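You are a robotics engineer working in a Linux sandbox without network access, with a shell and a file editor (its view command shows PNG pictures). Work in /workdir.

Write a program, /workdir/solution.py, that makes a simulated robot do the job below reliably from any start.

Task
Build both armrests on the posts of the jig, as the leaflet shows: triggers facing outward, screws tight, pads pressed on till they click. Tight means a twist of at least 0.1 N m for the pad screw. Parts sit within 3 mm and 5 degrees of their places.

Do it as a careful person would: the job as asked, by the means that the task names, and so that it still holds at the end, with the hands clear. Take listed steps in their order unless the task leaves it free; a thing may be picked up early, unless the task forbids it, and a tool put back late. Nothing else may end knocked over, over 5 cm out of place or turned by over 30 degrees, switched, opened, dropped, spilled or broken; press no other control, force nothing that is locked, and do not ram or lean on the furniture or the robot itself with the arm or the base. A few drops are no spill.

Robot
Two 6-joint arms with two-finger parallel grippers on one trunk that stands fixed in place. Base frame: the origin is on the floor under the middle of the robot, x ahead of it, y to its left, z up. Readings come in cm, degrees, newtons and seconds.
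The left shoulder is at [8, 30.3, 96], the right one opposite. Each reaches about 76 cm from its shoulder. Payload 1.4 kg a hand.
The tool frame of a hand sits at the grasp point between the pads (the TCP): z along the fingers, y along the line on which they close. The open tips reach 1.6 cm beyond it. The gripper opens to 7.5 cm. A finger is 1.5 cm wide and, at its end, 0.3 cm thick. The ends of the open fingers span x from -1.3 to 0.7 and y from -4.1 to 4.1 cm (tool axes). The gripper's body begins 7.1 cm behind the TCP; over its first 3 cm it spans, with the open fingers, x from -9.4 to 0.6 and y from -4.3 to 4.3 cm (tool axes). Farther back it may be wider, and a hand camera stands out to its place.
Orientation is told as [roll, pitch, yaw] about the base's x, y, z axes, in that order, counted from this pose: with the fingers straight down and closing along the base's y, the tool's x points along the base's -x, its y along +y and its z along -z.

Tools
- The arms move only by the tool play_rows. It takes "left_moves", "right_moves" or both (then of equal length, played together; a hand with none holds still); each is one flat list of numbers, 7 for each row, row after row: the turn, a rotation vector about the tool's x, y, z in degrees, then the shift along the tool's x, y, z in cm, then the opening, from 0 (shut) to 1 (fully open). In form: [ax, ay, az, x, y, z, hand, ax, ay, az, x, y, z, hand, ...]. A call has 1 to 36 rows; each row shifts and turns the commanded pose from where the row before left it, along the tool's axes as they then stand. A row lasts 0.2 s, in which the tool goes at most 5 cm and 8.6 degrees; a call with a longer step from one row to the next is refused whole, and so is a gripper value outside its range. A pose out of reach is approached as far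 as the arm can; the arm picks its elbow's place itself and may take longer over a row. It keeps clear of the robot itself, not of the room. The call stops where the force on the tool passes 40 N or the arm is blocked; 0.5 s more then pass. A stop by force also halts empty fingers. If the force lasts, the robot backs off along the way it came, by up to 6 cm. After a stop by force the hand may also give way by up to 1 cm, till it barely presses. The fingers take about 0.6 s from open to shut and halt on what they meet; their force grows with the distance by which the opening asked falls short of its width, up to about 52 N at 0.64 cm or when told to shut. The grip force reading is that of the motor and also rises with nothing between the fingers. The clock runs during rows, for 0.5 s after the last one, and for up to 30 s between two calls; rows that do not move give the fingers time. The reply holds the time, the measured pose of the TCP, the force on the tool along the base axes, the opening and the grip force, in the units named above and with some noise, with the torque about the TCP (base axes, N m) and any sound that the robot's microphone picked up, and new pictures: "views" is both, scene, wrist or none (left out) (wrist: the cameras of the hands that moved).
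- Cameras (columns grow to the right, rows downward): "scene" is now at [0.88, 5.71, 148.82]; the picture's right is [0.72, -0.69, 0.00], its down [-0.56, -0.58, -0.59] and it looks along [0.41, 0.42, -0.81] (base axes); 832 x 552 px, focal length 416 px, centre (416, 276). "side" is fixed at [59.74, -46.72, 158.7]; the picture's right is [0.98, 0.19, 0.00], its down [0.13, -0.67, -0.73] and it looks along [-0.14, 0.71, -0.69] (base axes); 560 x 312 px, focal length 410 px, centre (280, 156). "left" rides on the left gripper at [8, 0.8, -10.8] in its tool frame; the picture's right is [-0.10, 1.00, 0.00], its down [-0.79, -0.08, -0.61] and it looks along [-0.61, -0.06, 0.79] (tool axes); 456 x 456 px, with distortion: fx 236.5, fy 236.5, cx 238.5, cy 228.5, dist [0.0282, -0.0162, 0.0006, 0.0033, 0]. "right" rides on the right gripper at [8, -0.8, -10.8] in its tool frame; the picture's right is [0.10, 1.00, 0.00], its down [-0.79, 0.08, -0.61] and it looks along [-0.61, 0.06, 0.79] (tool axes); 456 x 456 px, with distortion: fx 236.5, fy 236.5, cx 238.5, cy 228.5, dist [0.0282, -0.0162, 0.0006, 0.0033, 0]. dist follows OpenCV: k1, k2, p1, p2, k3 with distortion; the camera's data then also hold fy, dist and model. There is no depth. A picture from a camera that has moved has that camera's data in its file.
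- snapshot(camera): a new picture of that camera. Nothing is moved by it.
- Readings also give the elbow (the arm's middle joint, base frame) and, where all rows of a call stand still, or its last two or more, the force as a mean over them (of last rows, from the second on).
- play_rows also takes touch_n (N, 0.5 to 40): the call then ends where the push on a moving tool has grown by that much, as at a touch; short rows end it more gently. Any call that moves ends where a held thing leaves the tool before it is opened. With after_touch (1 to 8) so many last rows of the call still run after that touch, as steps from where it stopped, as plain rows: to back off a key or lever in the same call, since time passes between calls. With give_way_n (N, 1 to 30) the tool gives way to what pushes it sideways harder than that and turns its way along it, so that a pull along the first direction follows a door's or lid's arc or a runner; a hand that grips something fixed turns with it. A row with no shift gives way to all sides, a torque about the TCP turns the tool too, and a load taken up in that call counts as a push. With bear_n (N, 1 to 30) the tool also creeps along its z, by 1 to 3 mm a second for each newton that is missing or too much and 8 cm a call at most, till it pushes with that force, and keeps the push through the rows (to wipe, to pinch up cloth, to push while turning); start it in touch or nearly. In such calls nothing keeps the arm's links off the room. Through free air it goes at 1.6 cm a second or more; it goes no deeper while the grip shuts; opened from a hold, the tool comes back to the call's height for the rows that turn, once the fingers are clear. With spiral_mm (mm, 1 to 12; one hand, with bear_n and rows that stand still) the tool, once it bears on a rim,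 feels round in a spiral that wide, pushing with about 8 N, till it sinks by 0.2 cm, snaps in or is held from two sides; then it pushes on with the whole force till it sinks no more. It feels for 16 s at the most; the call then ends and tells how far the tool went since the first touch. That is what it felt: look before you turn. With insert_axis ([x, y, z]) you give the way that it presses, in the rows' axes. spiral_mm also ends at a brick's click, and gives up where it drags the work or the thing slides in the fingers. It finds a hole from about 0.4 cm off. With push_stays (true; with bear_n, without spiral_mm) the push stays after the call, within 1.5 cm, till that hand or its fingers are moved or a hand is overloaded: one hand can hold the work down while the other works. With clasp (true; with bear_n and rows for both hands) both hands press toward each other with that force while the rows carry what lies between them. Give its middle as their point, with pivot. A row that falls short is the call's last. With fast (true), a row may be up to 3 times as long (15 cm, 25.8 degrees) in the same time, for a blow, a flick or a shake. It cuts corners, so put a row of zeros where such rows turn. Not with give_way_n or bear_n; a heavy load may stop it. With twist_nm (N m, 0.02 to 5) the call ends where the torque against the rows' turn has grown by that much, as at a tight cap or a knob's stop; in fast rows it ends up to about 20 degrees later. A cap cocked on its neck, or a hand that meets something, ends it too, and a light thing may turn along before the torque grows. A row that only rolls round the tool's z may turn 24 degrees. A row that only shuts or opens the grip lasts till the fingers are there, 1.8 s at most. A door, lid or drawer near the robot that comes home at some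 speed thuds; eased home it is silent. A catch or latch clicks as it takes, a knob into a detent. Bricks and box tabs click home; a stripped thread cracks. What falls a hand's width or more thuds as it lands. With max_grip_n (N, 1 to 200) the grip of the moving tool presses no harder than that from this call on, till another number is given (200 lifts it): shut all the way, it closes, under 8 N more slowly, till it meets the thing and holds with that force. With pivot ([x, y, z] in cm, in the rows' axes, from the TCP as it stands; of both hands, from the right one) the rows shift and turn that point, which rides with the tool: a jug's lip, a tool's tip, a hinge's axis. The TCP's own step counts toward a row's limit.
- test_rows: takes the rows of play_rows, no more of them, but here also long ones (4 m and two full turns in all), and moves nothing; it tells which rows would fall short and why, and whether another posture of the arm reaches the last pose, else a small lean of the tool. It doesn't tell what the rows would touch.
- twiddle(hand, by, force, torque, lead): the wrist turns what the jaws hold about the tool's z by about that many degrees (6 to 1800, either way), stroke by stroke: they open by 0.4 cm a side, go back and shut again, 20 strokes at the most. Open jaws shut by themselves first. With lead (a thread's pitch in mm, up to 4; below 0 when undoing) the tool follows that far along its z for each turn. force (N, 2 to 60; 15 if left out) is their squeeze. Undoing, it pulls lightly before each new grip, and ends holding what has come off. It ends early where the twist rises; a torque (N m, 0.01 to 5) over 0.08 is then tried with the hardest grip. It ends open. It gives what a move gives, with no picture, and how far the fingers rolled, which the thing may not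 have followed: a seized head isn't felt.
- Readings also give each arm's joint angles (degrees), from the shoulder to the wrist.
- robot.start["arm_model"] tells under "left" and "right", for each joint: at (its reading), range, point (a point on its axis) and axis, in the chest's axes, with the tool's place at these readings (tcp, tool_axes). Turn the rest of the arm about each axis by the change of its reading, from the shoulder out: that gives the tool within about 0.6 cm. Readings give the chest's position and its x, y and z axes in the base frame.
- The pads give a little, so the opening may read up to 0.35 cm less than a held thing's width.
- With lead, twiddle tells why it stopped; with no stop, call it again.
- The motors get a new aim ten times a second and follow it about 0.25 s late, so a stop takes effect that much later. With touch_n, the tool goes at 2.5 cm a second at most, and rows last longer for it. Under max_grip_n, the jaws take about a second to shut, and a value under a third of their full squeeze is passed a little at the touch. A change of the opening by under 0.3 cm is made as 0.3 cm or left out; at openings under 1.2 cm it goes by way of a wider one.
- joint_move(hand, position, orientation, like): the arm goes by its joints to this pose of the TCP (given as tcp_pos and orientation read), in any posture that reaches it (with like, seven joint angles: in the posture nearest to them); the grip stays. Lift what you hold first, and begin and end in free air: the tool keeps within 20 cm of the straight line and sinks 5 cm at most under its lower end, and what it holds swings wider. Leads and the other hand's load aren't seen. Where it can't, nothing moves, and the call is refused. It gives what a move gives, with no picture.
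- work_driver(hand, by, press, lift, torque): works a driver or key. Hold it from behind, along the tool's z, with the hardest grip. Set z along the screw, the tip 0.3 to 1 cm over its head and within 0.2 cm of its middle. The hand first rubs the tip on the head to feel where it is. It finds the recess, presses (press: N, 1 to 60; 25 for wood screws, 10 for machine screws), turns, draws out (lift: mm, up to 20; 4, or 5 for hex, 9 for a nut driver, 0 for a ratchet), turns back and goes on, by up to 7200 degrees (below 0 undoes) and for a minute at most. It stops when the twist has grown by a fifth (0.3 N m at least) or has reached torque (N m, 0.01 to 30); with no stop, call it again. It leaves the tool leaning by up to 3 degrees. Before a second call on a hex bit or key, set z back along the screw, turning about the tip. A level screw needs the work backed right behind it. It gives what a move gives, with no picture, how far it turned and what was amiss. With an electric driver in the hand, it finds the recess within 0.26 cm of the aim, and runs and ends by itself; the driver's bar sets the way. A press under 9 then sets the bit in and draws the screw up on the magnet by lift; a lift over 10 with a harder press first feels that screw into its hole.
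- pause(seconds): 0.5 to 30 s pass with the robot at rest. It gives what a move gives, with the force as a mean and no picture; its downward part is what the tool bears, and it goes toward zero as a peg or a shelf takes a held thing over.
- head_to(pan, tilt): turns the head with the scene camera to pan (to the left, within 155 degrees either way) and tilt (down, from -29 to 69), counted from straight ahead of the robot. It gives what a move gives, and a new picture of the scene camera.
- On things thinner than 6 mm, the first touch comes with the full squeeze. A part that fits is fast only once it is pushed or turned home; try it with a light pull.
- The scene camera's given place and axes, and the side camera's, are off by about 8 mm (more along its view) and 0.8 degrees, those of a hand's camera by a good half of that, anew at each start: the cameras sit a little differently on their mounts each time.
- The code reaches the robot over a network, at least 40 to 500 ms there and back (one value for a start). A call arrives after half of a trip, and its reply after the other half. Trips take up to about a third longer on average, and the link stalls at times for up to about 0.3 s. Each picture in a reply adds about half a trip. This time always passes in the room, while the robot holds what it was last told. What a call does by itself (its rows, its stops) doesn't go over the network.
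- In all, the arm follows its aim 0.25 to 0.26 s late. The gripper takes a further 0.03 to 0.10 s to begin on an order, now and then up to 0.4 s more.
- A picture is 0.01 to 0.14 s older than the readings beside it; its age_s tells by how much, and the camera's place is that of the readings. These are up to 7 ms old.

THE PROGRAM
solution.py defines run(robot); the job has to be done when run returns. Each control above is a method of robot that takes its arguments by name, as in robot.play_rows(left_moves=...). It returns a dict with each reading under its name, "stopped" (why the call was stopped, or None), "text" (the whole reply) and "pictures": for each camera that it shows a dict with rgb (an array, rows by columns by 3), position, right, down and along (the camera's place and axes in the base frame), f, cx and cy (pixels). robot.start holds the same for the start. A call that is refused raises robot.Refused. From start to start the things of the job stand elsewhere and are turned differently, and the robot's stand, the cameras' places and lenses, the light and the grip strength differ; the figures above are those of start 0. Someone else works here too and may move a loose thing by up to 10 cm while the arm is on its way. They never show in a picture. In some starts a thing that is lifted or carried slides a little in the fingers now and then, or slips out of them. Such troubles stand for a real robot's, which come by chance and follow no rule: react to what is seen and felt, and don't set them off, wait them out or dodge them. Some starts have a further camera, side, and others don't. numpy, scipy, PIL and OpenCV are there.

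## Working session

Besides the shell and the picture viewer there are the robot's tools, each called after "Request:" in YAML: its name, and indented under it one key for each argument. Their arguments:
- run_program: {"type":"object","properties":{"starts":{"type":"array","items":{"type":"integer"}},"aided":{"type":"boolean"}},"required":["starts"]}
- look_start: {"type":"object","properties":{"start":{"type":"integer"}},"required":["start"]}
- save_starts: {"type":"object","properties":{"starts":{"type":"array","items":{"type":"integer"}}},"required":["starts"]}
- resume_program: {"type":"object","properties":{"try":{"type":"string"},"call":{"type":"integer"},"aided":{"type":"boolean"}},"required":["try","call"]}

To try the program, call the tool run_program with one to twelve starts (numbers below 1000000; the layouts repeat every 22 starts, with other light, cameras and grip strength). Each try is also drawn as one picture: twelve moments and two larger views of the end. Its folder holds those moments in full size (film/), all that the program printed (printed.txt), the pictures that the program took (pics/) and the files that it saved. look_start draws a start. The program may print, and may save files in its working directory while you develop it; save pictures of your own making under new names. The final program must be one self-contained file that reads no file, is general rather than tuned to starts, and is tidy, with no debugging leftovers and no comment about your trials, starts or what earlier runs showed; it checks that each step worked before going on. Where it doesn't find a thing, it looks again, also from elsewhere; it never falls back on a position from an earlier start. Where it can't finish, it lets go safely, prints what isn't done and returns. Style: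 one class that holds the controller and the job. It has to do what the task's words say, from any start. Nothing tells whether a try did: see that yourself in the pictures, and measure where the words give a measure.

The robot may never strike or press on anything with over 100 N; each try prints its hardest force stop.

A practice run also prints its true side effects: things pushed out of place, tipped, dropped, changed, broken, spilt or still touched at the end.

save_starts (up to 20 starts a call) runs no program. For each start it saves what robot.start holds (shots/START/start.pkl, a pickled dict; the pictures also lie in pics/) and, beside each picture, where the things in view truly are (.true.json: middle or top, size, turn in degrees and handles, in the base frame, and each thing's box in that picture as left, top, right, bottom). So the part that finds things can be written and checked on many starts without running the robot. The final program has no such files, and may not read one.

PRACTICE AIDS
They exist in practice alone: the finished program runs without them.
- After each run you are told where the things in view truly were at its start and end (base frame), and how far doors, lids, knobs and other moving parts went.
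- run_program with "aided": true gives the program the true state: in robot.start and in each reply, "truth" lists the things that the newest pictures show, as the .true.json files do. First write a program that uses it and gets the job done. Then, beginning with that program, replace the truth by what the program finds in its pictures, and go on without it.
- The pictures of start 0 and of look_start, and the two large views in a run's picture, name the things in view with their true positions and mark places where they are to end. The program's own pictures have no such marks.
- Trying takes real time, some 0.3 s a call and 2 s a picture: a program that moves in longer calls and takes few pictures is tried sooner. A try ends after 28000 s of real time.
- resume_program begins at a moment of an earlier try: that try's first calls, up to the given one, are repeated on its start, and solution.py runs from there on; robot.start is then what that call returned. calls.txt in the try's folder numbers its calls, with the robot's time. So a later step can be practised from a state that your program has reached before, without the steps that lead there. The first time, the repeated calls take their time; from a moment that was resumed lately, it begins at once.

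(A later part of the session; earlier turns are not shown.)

```bash
cd /workdir; cat > t77.py <<'E'
from off2 import *
import collections
E=collections.defaultdict(list)
for d in sorted(glob.glob('runs/%s_*'%sys.argv[1])):
    L=pickle.load(open(d+'/log.pkl','rb'))
    for h in('left','right'):
        ep=None
        for i,l in enumerate(L[1:],1):
            s=l[3][h]
            if s['held'] and ep is None: ep=[s['held'],i,s['grip'],[]]
            if ep and s['held'] and not np.allclose(s['grip'],(ep[3] or [ep[2]])[-1]): ep[3].append(s['grip'])
            if ep and not s['held']:
                if ep[3]:
                    m=np.array(PARTS[ep[0]].marks[0]);dv=np.array([apply(inv(ep[2])@g,m)-m for g in ep[3]]);an=[norm(to_step(inv(ep[2])@g)[3:]) for g in ep[3]]
                    E[ep[0]].append((d[14:],ep[1],len(dv),norm(dv[0,:2]),dv[0,2],norm(dv[-1,:2]),dv[-1,2],an[0],an[-1]))
                ep=None
    del L
for k,v in E.items():
    A=np.array([x[2:] for x in v],float);print(k,len(v),'median',fmt(np.median(abs(A),0)),'p85',fmt(np.percentile(abs(A),85,axis=0)))
    if k in SHINY:
        for x in v:
            if x[5]>.3 or abs(x[6])>.25: print('   ',*map(fmt,x))
E
python3 t77.py 054
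```

```text
column 22 median [2.00 0.07 0.02 0.08 0.02 0.44 0.40] p85 [3.00 0.17 0.04 0.17 0.05 0.99 0.97]
trigger 22 median [4.00 0.04 0.04 0.06 0.03 1.21 0.94] p85 [5.00 0.11 0.06 0.10 0.06 1.48 1.57]
spring 21 median [4.00 0.12 0.10 0.15 0.08 1.18 1.94] p85 [5.00 0.28 0.17 0.32 0.15 2.16 3.56]
    1 242 4 0.29 0.03 0.32 0.04 2.72 3.72
    10 295 5 0.22 0.09 0.33 0.10 1.24 4.79
    16 253 4 0.44 0.13 0.39 0.13 2.27 2.20
    2 223 5 0.15 -0.24 0.15 -0.92 0.74 0.63
    9 214 4 0.03 0.13 0.52 -0.02 1.68 3.11
plate 20 median [9.00 0.10 0.05 0.08 0.05 0.61 0.66] p85 [14 0.15 0.11 0.16 0.15 0.88 1.31]
screw 26 median [4.00 0.09 0.06 0.10 0.05 1.48 2.06] p85 [6.50 0.15 0.14 0.17 0.15 2.29 3.87]
    9 504 5 0.02 0.18 0.31 0.15 1.41 1.60
pad 4 median [1.00 0.05 0.03 0.05 0.03 0.54 0.54] p85 [1.00 0.07 0.03 0.07 0.03 1.58 1.58]
driver 2 median [24 0.20 0.03 0.24 0.06 0.99 1.65] p85 [26 0.21 0.05 0.29 0.06 1.11 1.70]
```

```bash
cd /workdir; grep -E "^(39[0-9]|40[0-9]|41[0-3]) " runs/054_start3/notes.txt | grep -E "MOVE|stopped|pre-grasp|gripped" | cut -c1-210;echo; awk '$1>=470 && $1<=545' runs/054_start6/notes.txt | grep -E "MOVE|stopped|pre-grasp|gripped|truth|NARROW|INSERTED|probed" | cut -c1-330
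```

```text
398 MOVE screw [35 39] left 6.37 None False [-5.40 52 91 57 98 -22] [21 31 132 29 107 -54]
399 pre-grasp [0.95 0.95] [0.00 0.09 -0.00] [0.00 -0.00 -0.01 0.00 -0.01 -0.00]
405 !! stopped stopped in row 4 (left hand): the arm was blocked (forearm on something outside); the commanded pose is now the measured one []
411 !! stopped stopped in row 4 (left hand): the arm was blocked (forearm on something outside); the commanded pose is now the measured one []
412 gripped [2.19 -1.48 1.14 2.16 6.17 1.77] 0.00 43.90

475 INSERTED plate 0.97 [0.07 0.03]
475   truth col(55.6 14.0 81.7 y90 t0) tri(55.6 -1.4 85.1 y-90 t0) spr(55.6 14.0 85.8 y-116 t0) pla(55.6 13.9 86.4 y-90 t0) col(55.6 -0.1 81.7 y-90 t0) tri(55.6 15.4 85.1 y90 t0) spr(55.5 -0.1 85.8 y-179 t0) pla(55.6 -0.1 86.4 y-90 t0)
477 MOVE screw [44 24] left 3.16 (1, -3.6) False [-12 58 86 54 58 59] [18 38 85 17 103 15]
478 pre-grasp [0.89 0.84] [-0.06 0.04 -0.00] [0.01 -0.00 -0.01 -0.00 0.01 0.00]
491 gripped [-0.04 0.04 0.10 -0.84 0.34 0.15] 0.96 28.70
515 probed [-0.02 -0.07 0.85]
519 INSERTED screw 0.78 [0.04 0.58]
519   truth col(55.6 14.0 81.7 y90 t0) tri(55.6 -1.4 85.1 y-90 t0) spr(55.6 14.1 85.8 y-112 t0) pla(55.5 14.1 86.4 y-88 t0) col(55.6 -0.1 81.7 y-90 t0) tri(55.6 15.4 85.1 y90 t0) spr(55.5 -0.1 85.8 y-179 t0) pla(55.6 -0.1 86.4 y-90 t0) scr(59.2 14.0 86.3 y-166 t0)
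521 MOVE screw [33 -3.87] left 3.51 (-1, 3.6) False [37 63 69 60 68 62] [35 47 76 8.78 118 24]
524 pre-grasp [0.89 0.89] [0.05 0.24 -0.00] [0.02 -0.01 -0.01 0.01 0.01 -0.00]
535 gripped [-0.02 0.07 0.01 -0.02 0.98 -0.02] 0.07 0.00
538   truth col(55.6 14.0 81.7 y90 t0) tri(55.6 -1.4 85.1 y-91 t0) spr(55.6 14.1 85.8 y-112 t0) pla(55.5 14.1 86.4 y-88 t0) col(55.6 0.0 81.7 y-91 t0) tri(55.6 15.4 85.1 y90 t0) pla(55.2 -1.8 87.0 y-126 t17)
538 NARROW left [-114 10 65 66 92 0.33] [2.87 58 52 39 64 84]
540 MOVE screw [67 6.52] left 8.79 None True [22 73 46 23 101 14] [26 19 149 -9.01 55 -56]
540 NARROW left [3.17 57 53 39 63 85] [22 70 44 27 101 14]
541 !! stopped None ['heard: thud']
542 pre-grasp [0.76 0.76] [0.61 0.07 0.01] [0.08 -0.01 0.04 -0.00 0.03 -0.02]
```

```bash
cd /workdir; ls; wc -l src/*; cat solution.py; cat full.py; cat devb.py; cat dev.json; cat ed.py
```

```text
__pycache__
ba1.pkl
ba1.py
ba2.py
cal.pkl
cal2.pkl
cfg.py
column_err.npy
dev.json
dev.py
devb.py
dv.py
e1.py
e2.py
e3.py
e4.py
e5.py
ed.py
err1.py
err2.py
exp_body.py
fg1.py
fg2.py
full.py
hv.sh
hy.py
jigs.pkl
jigviews.pkl
kin.py
lay.py
lin.pkl
lp.py
mo.py
notes.txt
nt.sh
off.py
off2.py
ov.py
p1.py
pad_err.npy
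pics
plate_err.npy
runs
shape.py
shape2.py
sheet.py
shots
sm.py
sm.sh
solution.py
spring_err.npy
src
src_v1
src_v2
start0
sw.py
t1.py
t10.py
t11.py
t12.py
t13.py
t14.py
t15.py
t16.py
t17.py
t18.py
t19.py
t2.py
t20.py
t21.py
t22.py
t23.py
t24.py
t25.py
t26.py
t27.py
t28.py
t29.py
t3.py
t30.py
t31.py
t32.py
t33.py
t34.py
t35.py
t36.py
t37.py
t38.py
t39.py
t4.py
t40.py
t41.py
t42.py
t43.py
t44.py
t45.py
t46.py
t47.py
t48.py
t49.py
t5.py
t50.py
t51.py
t52.py
t53.py
t54.py
t55.py
t56.py
t57.py
t58.py
t59.py
t6.py
t60.py
t61.py
t62.py
t63.py
t7.py
t70.py
t71.py
t72.py
t73.py
t74.py
t75.py
t76.py
t77.py
t8.py
t9.py
tab.py
tr.py
trigger_err.npy
trk0.py
v
vis0.py
x1.py
x10.py
x11.py
x12.py
x13.py
x2.py
x3.py
x4.py
x5.py
x6.py
x7.py
x8.py
x9.py
   204 src/a_geo.py
   153 src/b1_shapes.py
    89 src/b2_models.py
   268 src/b3_vision.py
   153 src/b4_detect.py
   312 src/c_motion.py
   317 src/d_look.py
    91 src/e_plan.py
   438 src/f_job.py
   144 src/g_main.py
  2169 total
import sys;sys.path.insert(0,'/workdir')
from full import run
from devb import *
import json
def run(robot):
    state=None
    if robot.start['time_s']>1:
        state=json.load(open('/workdir/resume.json'))
        if isinstance(state,list): state=min(state,key=lambda f:abs(pickle.load(open(f,'rb')).get('when',0)-robot.start['time_s']))
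    D=Dev(robot,state)
    try: D.build();D.note('DONE')
    except Halt: D.note('HALTED')
    except Exception: D.note('FAILED',traceback.format_exc()[-700:])
    finally: D.save()
import pickle,sys,glob,os,traceback,time
SRC=''.join(open(f).read() for f in sorted(glob.glob('/workdir/src/*.py')))
open('/tmp/SRC.py','w').write(SRC)
exec(compile(SRC,'/tmp/SRC.py','exec'))
np.set_printoptions(precision=2,suppress=True,linewidth=220)
KIND={'arm column':'column','height trigger':'trigger','trigger spring':'spring','pad plate':'plate','pad screw':'screw','arm pad':'pad','electric cross screwdriver':'driver'}
def overlay(view,items,others=None,box=None,sc=2,gam=.75):
    rgb=np.clip(view.rgb,0,255)
    if box is None: box=(0,0,rgb.shape[1],rgb.shape[0])
    x0,y0,x1,y1=box
    im=cv2.warpAffine(rgb,np.array([[sc,0,-x0*sc],[0,sc,-y0*sc]],float),(int((x1-x0)*sc),int((y1-y0)*sc)),flags=cv2.INTER_CUBIC)
    im=(255*(np.clip(im[...,::-1],0,255)/255.)**gam).astype(np.uint8).copy()
    for it in items:
        p,n,uv,_=outline_points(view,it,items if others is None else others)
        for u,nn in zip((uv-[x0,y0])*sc,n): cv2.circle(im,tuple(int(x) for x in np.round(u*16)),10,(255,255,0),-1,cv2.LINE_AA,4)
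    return im
def around(view,p,half): 
    u=project(view,np.array(p,float));return (u[0]-half,u[1]-half,u[0]+half,u[1]+half)
def fmt(a):
    if isinstance(a,np.ndarray): return '['+' '.join('%.2f'%x if abs(x)<10 else '%.0f'%x for x in a.ravel())+']'
    return '%.2f'%a if isinstance(a,(float,np.floating)) else str(a)
import json
class Halt(Exception): pass
class R0: start={}
class Dev(ArmrestBuilder):
    troubles=0
    def __init__(s,robot,state=None):
        s.log=[('start',{},dict(robot.start),{})];s.marks=[];s.out=open('notes.txt','w',buffering=1);s.t0=time.time()
        if state is None: s.n=0;super().__init__(robot)
        else: vars(s).update(pickle.load(open(state,'rb')));s.sounds=[];s.robot=robot;s.reply=robot.start;s.log*=s.n+1;[vars(a).setdefault('lens',make_view(pickle.load(open('/workdir/shots/14/start.pkl','rb'))['pictures'][a.name],None,[])) for a in s.arms.values()];[vars(a).setdefault('friction',np.ones(6)) for a in s.arms.values()]
    def checkpoint(s,tag):
        s.when=s.reply['time_s'];s.truths(tag)
        pickle.dump({k:v for k,v in vars(s).items() if k not in('robot','log','marks','out','t0','reply','troubles')},open('state_%s.pkl'%tag,'wb'));s.note('CHECKPOINT',tag,'t=%.0f real=%.0f'%(s.reply['time_s'],time.time()-s.t0))
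    def note(s,*a,pictures=()):
        print(s.n,*map(fmt,a),file=s.out);s.troubles+=a[0]=='TROUBLE'
        for k,(v,items) in enumerate(pictures):
            it=[i for i in items if i.kind not in('jig','finger')][-1] if any(i.kind not in('jig','finger') for i in items) else items[0]
            c=apply(world(it),PARTS[it.kind].marks[0] if it.kind in PARTS else [0,0,0]);half=dict(pad=170,plate=130,column=130,driver=90,trigger=70).get(it.kind,48)
            cv2.imwrite('o%03d_%s_%d.jpg'%(s.n,a[0].split()[0],k),overlay(v,items,box=around(v,c,half),sc=230/half,gam=.7),[1,92])
    def call(s,control,**k):
        if s.robot is not R0:
            lim=json.load(open('/workdir/dev.json'))
            if time.time()-s.t0>lim['real'] or s.troubles>lim['troubles']: raise Halt('dev limit')
        d=super().call(control,**k);s.n+=1
        s.log.append((control,k,dict(d),{h:dict(q=s.joints(a),aim=a.aim.copy(),read=a.read.copy(),slack=a.slack.copy(),width=a.width,mount=a.mount,held=a.held and a.held.kind,grip=a.grip,base=a.base,offset=a.offset) for h,a in s.arms.items()}))
        if d.get('truth') and d.get('pictures'): s.seen_truth={(t['name'],tuple(t['centre'])):t for t in d['truth'] if t['name'] in KIND}
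        extra=[l for l in d['text'].split('\n') if 'sound' in l.lower() or 'click' in l.lower() or 'heard' in l.lower()]
        if d.get('stopped') or extra: s.note('!! stopped',d.get('stopped'),extra)
        return d
    def play(s,arm,aims,**k):
        d=super().play(arm,aims,**k);s.log[-1][3][arm.name]['aim']=arm.aim.copy();return d
    def truths(s,tag):
        T=[t for t in getattr(s,'seen_truth',{}).values()]
        s.note('  truth',' '.join('%s(%.1f %.1f %.1f y%s t%s)'%(KIND[t['name']][:3],*t['centre'],t.get('yaw') and int(t['yaw']),t.get('tilt')) for t in T if t['centre'][2]>79.5 and KIND[t['name']]!='driver' or t.get('tilt',0)>4 and KIND[t['name']]!='screw'))
    def mark(s,*tag): s.marks.append((len(s.log)-1,*tag))
    def save(s): pickle.dump(s.log,open('log.pkl','wb'));s.note('END t=%.0f real=%.0f cpu=%.0f'%(s.reply['time_s'],time.time()-s.t0,time.process_time()))
    def tell(s,kind,near,cam='scene'):
        d=s.call('snapshot',camera=cam)
        T=[t for t in d.get('truth',[]) if KIND.get(t['name'])==kind and norm(np.array(t['centre'][:2])-near[:2])<9]
        s.note('TRUTH',kind,[(t['centre'],t.get('yaw'),t.get('tilt'),{k:v for k,v in t.items() if k not in('name','centre','size','yaw','tilt','foot_top_z')}) for t in T]);return T
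{"real":2400,"troubles":2}
def sub(p,a,b):
    p='/workdir/src/'+p;s=open(p).read();assert a in s,(p,a);open(p,'w').write(s.replace(a,b))
def between(p,a,b,new):
    p='/workdir/src/'+p;s=open(p).read();i=s.index(a);j=s.index(b,i) if b else len(s);open(p,'w').write(s[:i]+new+s[j:])
```

```bash
cd /workdir; cat src/a_geo.py src/b1_shapes.py
```

```text
import itertools
from functools import partial

import cv2
import numpy as np
from scipy.ndimage import median_filter
from scipy.optimize import least_squares
from scipy.spatial import ConvexHull
from scipy.spatial.transform import Rotation


class Record:
    """Named values; two records are equal only if they are the same one."""

    def __init__(self, **values):
        vars(self).update(values)


# ---------------------------------------------------------------- poses (cm, degrees, 4 x 4 matrices)

X, Y, Z = range(3)
TABLE = 74.0


def rot(axis, degrees):
    a = np.radians(np.asarray(degrees, float))
    pose = np.zeros(a.shape + (4, 4)) + np.eye(4)
    i, j = (axis + 1) % 3, (axis + 2) % 3
    pose[..., i, i] = pose[..., j, j] = np.cos(a)
    pose[..., j, i], pose[..., i, j] = np.sin(a), -np.sin(a)
    return pose


def shift(x=0.0, y=0.0, z=0.0):
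    p = np.stack(np.broadcast_arrays(x, y, z), -1)
    pose = np.zeros(p.shape[:-1] + (4, 4)) + np.eye(4)
    pose[..., :3, 3] = p
    return pose


def flat(x, y, yaw, z=TABLE):
    return shift(x, y, z) @ rot(Z, yaw)


def inv(pose):
    return np.linalg.inv(pose)


def apply(pose, points):
    points = np.asarray(points, float)
    if points.ndim == 1:
        return pose[..., :3, :3] @ points + pose[..., :3, 3]
    return points @ np.swapaxes(pose[..., :3, :3], -1, -2) + pose[..., None, :3, 3]


def from_step(step):
    """The pose of six numbers: a shift and a rotation vector."""
    pose = shift(*step[:3])
    pose[:3, :3] = cv2.Rodrigues(np.radians(step[3:]))[0]
    return pose


def to_step(pose):
    return np.concatenate([pose[..., :3, 3], Rotation.from_matrix(pose[..., :3, :3]).as_rotvec(degrees=True)], -1)


def yaw_of(pose):
    return np.degrees(np.arctan2(pose[..., 1, 0], pose[..., 0, 0]))


def norm(v):
    return np.linalg.norm(v, axis=-1)


def first(entry):
    return entry[0]


def unit(v):
    return v / (norm(v)[..., None] + 1e-12)


# ---------------------------------------------------------------- the arms

SIDES = {'left': 1, 'right': -1}
LIMITS = np.array([[-140, 165], [-85, 115], [16, 172], [-85, 85], [5, 175], [-115, 115]], float)
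FINGERS_DOWN = np.diag([-1.0, 1.0, -1.0, 1.0])
FULL_OPENING = 7.5
STIFFNESS = np.radians([80, 80, 80, 10, 10, 10])
PARKED = np.array([-115, 12, 72, 62, 90, 0.0])
BACKLASH = np.array([0.14, 0.02, 0, 0, 0.01, 0.05])
SHOULDER_SAG = np.array([0, 0, -0.15, 0, -0.55, 0])
VIEW_NOISE = [0.06, 0.06, 0.06, 0.14, 0.14, 0.14]
# Place of the jig, then for each arm: joint offsets, shoulder pose, camera mount, backlash of the first joint.
CALIBRATION_DOUBT = np.r_[2, 2, 1, np.tile([1.5, 0.5, 0.7, 2.7, 1.7, 2, 0.2, 0.2, 0.3, 0.4, 0.4, 0.05,
                                            0.06, 0.04, 0.04, 0.1, 0.18, 0.1, 0.07], 2)]
HAND_DOUBT = [0.12, 0.12, 0.12, 0.25, 0.25, 0.25]
GRIP_DOUBT = [0.15, 0.06, 0.15, 2.5, 3, 2.5]
SEAT_DOUBT = [0.05, 0.05, 0.05, 0.4, 0.4, 0.4]
NUDGES = np.vstack([np.zeros(6), 0.01 * np.eye(6)])
FRICTION_PLAY = np.array([0.22, 0.1, 0.28, 0.35, 0.3, 0.3])
FRICTION_BY_REACH = np.array([0, 0.016, 0, 0, 0, 0])
WRIST = np.arange(6) > 2
TREMOR = [1.0, 0.9, 0.8, 0.65, 0.5, 0.4, 0, 0]


def link_poses(arm, q):
    """Poses of upper arm, forearm, wrist and tool for joint angles q (..., 6)."""
    side, q = arm.side, np.moveaxis(np.asarray(q, float), -1, 0)
    upper = arm.base @ rot(Z, -side * q[0]) @ shift(x=2) @ rot(Y, q[1])
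    fore = upper @ shift(z=26.4) @ rot(Y, q[2])
    wrist = fore @ shift(-6, 0, 24.5) @ rot(Y, q[3])
    tool = wrist @ shift(z=7.4) @ rot(X, side * (90 - q[4])) @ rot(Z, -side * q[5]) @ shift(4.4, 0, 16.63)
    return upper, fore, wrist, tool


def forward(arm, q):
    return link_poses(arm, q)[3]


def inverse(arm, tool):
    """Joint angles for tool poses (..., 4, 4); nan where the arm is too short."""
    side, tool = arm.side, inv(arm.base) @ tool
    wrist = apply(tool, [-4.4, 0, -16.63])
    heading = np.degrees(np.arctan2(wrist[..., 1], wrist[..., 0]))
    local = rot(Z, -heading) @ tool
    pitch = np.degrees(np.arctan2(local[..., 0, 2], local[..., 2, 2])) % 360
    lean = -np.degrees(np.arcsin(np.clip(local[..., 1, 2], -1, 1)))
    roll = yaw_of(rot(X, -lean) @ rot(Y, -pitch) @ local)
    out = np.hypot(wrist[..., 0], wrist[..., 1]) - 2 - 7.4 * np.sin(np.radians(pitch))
    up = wrist[..., 2] - 7.4 * np.cos(np.radians(pitch))
    upper, fore = 26.4, np.hypot(6, 24.5)
    cosine = (out ** 2 + up ** 2 - upper ** 2 - fore ** 2) / (2 * upper * fore)
    bend = np.arccos(np.where(abs(cosine) <= 1, cosine, np.nan))
    shoulder = np.degrees(np.arctan2(out, up) - np.arctan2(fore * np.sin(bend), upper + fore * np.cos(bend)))
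    elbow = np.degrees(bend + np.arctan2(6, 24.5))
    return np.stack([-side * heading, shoulder, elbow, pitch - shoulder - elbow, 90 - side * lean, -side * roll], -1)


def joint_torques(arm, q, point, force):
    """Torques (N m) at the joints from a force at a point of the tool."""
    spots = apply(forward(arm, q + NUDGES), point)
    return (spots[1:] - spots[0]) @ force / np.radians(1)


def joint_room(q):
    """Degrees left to the nearest joint limit or to the straight elbow; negative if out of reach."""
    room = np.minimum(q - LIMITS[:, 0], LIMITS[:, 1] - q) - [0, 0, 8, 0, 0, 0]
    return np.nan_to_num(room.min(-1), nan=-99)


def beads(a, b, count, radius):
    return np.c_[np.linspace(a, b, count), np.full(count, radius)]


def finger_beads():
    """Points on one shut finger; its thickness grows along y."""
    levels = np.r_[1.55, 1.1, np.arange(0.8, -1.4, -0.3), -1.8, -3.3, -4.5, -5.1, -6.6]
    known = [-5.1, -4.5, -3.3, -1.8, -0.9, 0, 1.55]
    backs = np.interp(levels, known, [-9.4, -7, -5, -3.3, -2.5, -1.75, -0.45])
    thick = np.interp(levels, known, [2.2, 2.0, 1.55, 1.1, 0.8, 0.55, 0.3])
    return np.vstack([beads([0.65, y, z], [back, y, z], int(2 + (0.65 - back) / 2.2), 0)
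                      for z, back, t in zip(levels, backs, thick) for y in (0, t)])


FINGER = finger_beads()
PALM = np.vstack([beads([x, -3.4, -7.9], [x, 3.4, -7.9], 4, 1.1) for x in (-0.3, -3, -5.8, -8.6)] + [
    beads([-4.4, 0, -11], [-4.4, 0, -17.5], 3, 3.4), beads([-8.4, -1, -10], [-8.4, 1, -10], 2, 1.5),
    beads([0, 0, -12.1], [6, 0, -12.1], 4, 1.0), beads([8.7, -0.6, -12], [8.7, 0.6, -12], 2, 1.9)])
BULK = np.vstack([PALM] + [beads([x, -y, z], [x, y, z], 2, 0) for x, y, z in ((0.7, 4.1, 1.6), (0.7, 6, -5.1), (-9.4, 6, -5.1))])
ARM = [beads([0, 0, 8], [0, 0, 26.4], 4, 4.8), beads([-5, 0, 4], [-6, 0, 24.5], 5, 4.2),
       beads([0, 0, 4], [0, 0, 7.4], 2, 4.2)]


def hand_beads(opening):
    finger = FINGER + [0, opening / 2, 0, 0]
    return np.vstack([finger, finger * [1, -1, 1, 1], PALM])


def place_beads(pose, spheres):
    centres = apply(pose, spheres[:, :3])
    return np.concatenate([centres, np.broadcast_to(spheres[:, 3:], centres.shape[:-1] + (1,))], -1)


def box_gap(spheres, frames, halves):
    """Least gap between spheres (..., n, 4) and boxes, given by inverse poses and half sizes."""
    gap = np.full(spheres.shape[:-2], 99.0)
    low, high = spheres.reshape(-1, 4).min(0), spheres.reshape(-1, 4).max(0)
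    for frame, half in zip(frames, halves):
        centre = -frame[:3, 3] @ frame[:3, :3]
        reach = half @ abs(frame[:3, :3]) + high[3] + 4
        if (centre + reach > low[:3]).all() and (centre - reach < high[:3]).all():
            d = abs(spheres[..., :3] @ frame[:3, :3].T + frame[:3, 3]) - half
            gap = np.minimum(gap, (norm(np.maximum(d, 0)) + np.minimum(d.max(-1), 0) - spheres[..., 3]).min(-1))
    return gap


def pinch(x, y, low, heading, tilt):
    """A tool pose with a level closing line, the fingertips over (x, y) and their lowest corner at low."""
    pose = rot(Z, heading) @ rot(Y, -tilt) @ FINGERS_DOWN
    middle = apply(pose, [0.1, 0, 1.1])
    lowest = apply(pose, [[0.65, 0, 1.55], [-0.45, 0, 1.55]])[:, 2].min()
    return shift(x - middle[0], y - middle[1], low - lowest) @ pose


# ---------------------------------------------------------------- what the arms must keep clear of

# Boxes (x0, x1, y0, y1, z0, z1) in the frame of each kind of thing.
BOXES = {
    'jig': [(-6, 6, -12.5, 12.5, 0, 1.5), (-4, 4, -1.2, 1.2, 0, 2.7), (-2.2, 2.2, -7.9, 7.9, 0, 2),
            (-1.8, 1.8, 6.1, 7.9, 0, 9.5), (-1.8, 1.8, -7.9, -6.1, 0, 9.5), (-14, -11, -8, 8, 0, 1.55)],
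    'column': [(-1.6, 1.6, -2.5, 2.5, 0, 6), (-1.9, 1.9, -4.8, 4.8, 6, 8.4)],
    'trigger': [(-2.45, 2.45, -1.2, 1.2, 0, 1.55)],
    'spring': [(-0.55, 0.55, -0.55, 0.55, 0, 1.9)],
    'plate': [(-2, 2, -7, 7, 0, 0.2), (-2, -1.75, -7, 7, 0, 1.1), (1.75, 2, -7, 7, 0, 1.1)],
    'screw': [(-0.5, 0.5, -0.5, 0.5, 0, 0.4), (-0.27, 0.27, -0.27, 0.27, -1.4, 0)],
    'pad': [(-2.8, 2.8, -10, 10, 0, 2.8)],
    'driver': [(-2.1, 2.1, -2.1, 2.1, 11.4, 22), (-3, 1.4, -1.4, 1.4, 8.6, 11.4), (-0.3, 0.3, -0.3, 0.3, 0, 8.6)],
    'holder': [(-3.3, 3.7, -13.7, 5.2, 0, 7.1), (-1.7, 1.7, -10.2, -6.8, 7.1, 19.8)],
    'block': [(-1, 1, -1, 1, -1, 1)],
}


# In the frame of the jig: where parts may lie, and the leaflet, the wall and the next bench.
WORKING_AREA = np.array([[-40, -52], [22, 56]])
SURROUNDINGS = [(16, 40, -8, 45, 0, 28), (25, 40, -100, 100, 0, 60), (-60, 40, 58, 100, 0, 24)]
STEPS = ['column', 'trigger', 'spring', 'plate', 'screw', 'pad']
FINGERTIPS = [0.1, 0, 1.1]
SEARCH = [(0, 0)] * 4 + [(r * np.cos(a), r * np.sin(a)) for r, a in zip(0.04 * np.sqrt(np.arange(3, 13)), 2.4 * np.arange(10))]
DRIVER_STOWED = shift(z=0.6)


def box_beads(boxes, spacing=1.2):
    points = []
    for box in np.reshape(boxes, (-1, 3, 2)):
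        axes = [np.linspace(a, b, int(2 + (b - a) / spacing)) for a, b in box]
        grid = np.array(list(itertools.product(*axes)))
        points.append(grid[((grid == box[:, 0]) | (grid == box[:, 1])).sum(1) >= 2])
    points = np.vstack(points)
    return np.c_[points, np.zeros(len(points))]


class Trouble(Exception):
    """A step did not work."""


class Missing(Trouble):
    """A part is nowhere to be seen."""


SCREW_LYING = shift(z=0.48) @ rot(Y, 78)

# The ways in which a part can lie on the table, the usual one first, and the turn after which it looks the same.
RESTS = {
    'column': [(np.eye(4), 180)],
    'trigger': [(np.eye(4), 180)],
    'spring': [(np.eye(4), 1)],
    'plate': [(np.eye(4), 180)],
    'screw': [(shift(x=0.4) @ SCREW_LYING, 360), (shift(z=0.44) @ rot(Y, 180), 1)],
    'pad': [(np.eye(4), 180)],
}


def facts(count, middle, marks, entry, mouth=None, stand=0, aim=0.05, turn=1.2, weight=0, squeeze=30, distance=19, steep=0.3):
    """What is known of a kind of part.

    marks: the points that must come to their places, the leading one first
    entry, mouth, stand: heights over its seat at which it can first touch, meets its hole, and comes to rest
    aim, turn: how truly it has to be held there (cm, degrees)
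    weight, squeeze: in newtons
    distance: from how far a hand's camera sees it best
    steep: the sine of the angle from above at which its seat should be watched"""
    mouth = mouth or entry
    return Record(**locals())


PARTS = {
    'column': facts(2, [0, 0, 5], [[0, 0, 0], [0, 0, 3]], 6.0, aim=0.07, weight=0.8, squeeze=200, distance=25),
    'trigger': facts(2, [0, 0, 0.7], [[-1.35, 0, 0], [-2.4, 0, 0], [0.5, 0, 0]], 1.62, aim=0.045, turn=0.8),
    'spring': facts(2, [0, 0, 0.9], [[0, 0, 0], [0, 0, 0.5]], 1.03, turn=5, squeeze=20),
    'plate': facts(2, [0, 0, 0.3], [[0, 0, 0.2], [0, 3.6, 0.2], [0, -3.6, 0.2]], 0.77, turn=0.5, weight=0.6, squeeze=40, distance=22),
    'screw': facts(4, [0, 0, -0.4], [[0, 0, -1.4], [0, 0, -0.8]], 1.4, 1.17, 0.68, turn=5, distance=18, steep=0.65),
    'pad': facts(2, [0, 0, 1.3], [[0, 0, 0], [0, 7, 0], [0, -7, 0]], 1.1, aim=0.04, turn=0.3, weight=1.0, squeeze=40, distance=28),
    'driver': facts(1, [0, 0, 15], [[0, 0, 0], [0, 0, 4]], 6.5, 6.1, aim=0.1, turn=3, weight=4.0, squeeze=200, distance=26),
    'bit': facts(0, [0, 0, 15], [[0, 0, 0], [0, 0, 4]], 0.93, stand=0.62, aim=0.06, turn=5, steep=0.5),
    'holder': facts(0, [0, 0, 7], [[0, 0, 7]], 0),
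}

# Height of each part's seat over the foot of the column (of a column: over the table), and the turns in which it fits there.
SEATS = {'column': (3.5, [0]), 'trigger': (6.85, [0]), 'spring': (7.35, range(0, 360, 30)), 'plate': (8.4, [0, 180]),
         'screw': (8.6, range(0, 360, 10)), 'bit': (8.79, range(0, 360, 10)), 'pad': (0, [0, 180])}


def holes(post):
    """The places of the far and the near screw along the top of a post's column."""
    return -3.6 * post.side, 3.6 * post.side


def grasp(pose, width, cost=0.0, release=0.0, twists=(), approach=None):
    """A tool pose in the frame of a part.

    width: what the fingers meet
    release: how far over its seat they let go of the part
    twists: turns about the upright, in degrees, with which the fingers may also close; the part then turns into line
    approach: the tool's pose at the pick, if the part is to be let go in another"""
    return Record(pose=pose, approach=pose if approach is None else approach, width=width, opening=width + 0.9, cost=cost, release=release, twists=twists)


def screw_grasp(heading, tilt):
    head = apply(SCREW_LYING, [0, 0, 0.16])[0]
    return inv(SCREW_LYING) @ pinch(head + 0.1 * np.cos(np.radians(heading)) * np.sin(np.radians(tilt)), 0, 0.06, heading, tilt)


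TILTS, STEEP_TILTS, ACROSS, ALL_ROUND = np.arange(-32, 51, 4.0), np.arange(-30, 66, 5.0), (90, -90), range(-180, 180, 15)

# Grasps with which a part can be put into its seat.
GRASPS = {
    'column': [grasp(pinch(0, y, 6.3, h, t), 3.8, 0.2 * (y * h > 0)) for y in (-2, 2) for h in ACROSS for t in TILTS],
    'trigger': [grasp(pinch(0, 0, 0.6, h, t), 4.9, release=1.15) for h in ACROSS for t in TILTS],
    'spring': [grasp(pinch(0, 0, 1.1, h, t), 1.2, release=0.4) for h in ALL_ROUND[::2] for t in TILTS[::2]],
    'plate': [grasp(pinch(0, y, 0.2, h, t), 4.0, 0.3 * abs(y)) for y in (-2, 0, 2) for h in ACROSS for t in TILTS],
    'screw': [grasp(screw_grasp(h, t), 0.95, release=0.78) for h in (0, 180) for t in np.arange(-48, 43, 3.0)],
    'pad': [grasp(pinch(0, y, 0.8, h, t), 5.4, 0.3 * abs(y)) for y in (-3, 0, 3) for h in ACROSS for t in TILTS],
    'driver': [grasp(pinch(0, 0, 11.7, 0, t), 4.2) for t in np.arange(56, 89, 2.0)],
}

# Grasps that only bring a part from an awkward place or pose to a better one on the table.
ROUGH_GRASPS = {
    'column': [grasp(pinch(0, y, 6.3, h, t), 3.8, 0.1 * abs(y), twists=(0, -15, 15, -30, 30, -40, 40))
               for y in (-3.3, -2, 2, 3.3) for h in ACROSS for t in STEEP_TILTS],
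    'trigger': [grasp(pinch(x, 0, 0.3, h, t), width, twists=(0, -15, 15, -30, 30))
                for x, h, width in ((-1.35, 0, 2.4), (-1.35, 180, 2.4), (0, 90, 4.9), (0, -90, 4.9)) for t in STEEP_TILTS],
    'spring': [grasp(pinch(0, 0, 0.7, 0, t), 1.2, twists=ALL_ROUND) for t in STEEP_TILTS],
    'plate': [grasp(pinch(0, y, 0.15, h, t), 4.0, 0.08 * abs(y), twists=(0, -15, 15, -25, 25, -35, 35))
              for y in (-6, -3, 0, 3, 6) for h in ACROSS for t in STEEP_TILTS],
    'screw': [grasp(inv(RESTS['screw'][0][0]) @ pinch(0.25, 0, 0.06, 0, t), 0.95, twists=ALL_ROUND) for t in STEEP_TILTS]
             + [grasp(inv(RESTS['screw'][0][0]) @ pinch(0, 0, 0.6, 0, t - 62), 0.5, twists=ALL_ROUND,
                      approach=inv(RESTS['screw'][1][0]) @ pinch(0, 0, 0.95, 0, t)) for t in (38, 46, 54)],
    'pad': [grasp(pinch(0, y, 0.5, h, t), 5.4, 0.08 * abs(y), twists=(0, -12, 12, -22, 22))
            for y in (-7, -5, -2.5, 0, 2.5, 5, 7) for h in ACROSS for t in STEEP_TILTS],
}


def twisted_grasps(thing):
    """The rough grasps of a thing as it lies, each with all its twists."""
    for rough in ROUGH_GRASPS[thing.kind]:
        tool = thing.pose @ rough.approach
        tips = apply(tool, FINGERTIPS)
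        if abs(tool[2, 1]) < 0.1 and tool[2, 2] < -0.3:
            for twist in rough.twists:
                angle = np.radians(abs(twist))
                if thing.kind in SHINY:
                    span, cost = rough.width + 0.9 * (thing.kind == 'screw') * np.sin(angle), 0.3 * np.sin(angle)
                else:
                    span, cost = min(rough.width / np.cos(angle) + 1.6 * np.tan(angle), FULL_OPENING - 0.9), 1.4 * angle
                yield Record(**{**vars(rough), 'opening': round(span + 0.9, 1), 'cost': rough.cost + cost,
                                'approach': inv(thing.pose) @ shift(*tips) @ rot(Z, twist) @ shift(*-tips) @ tool})
```

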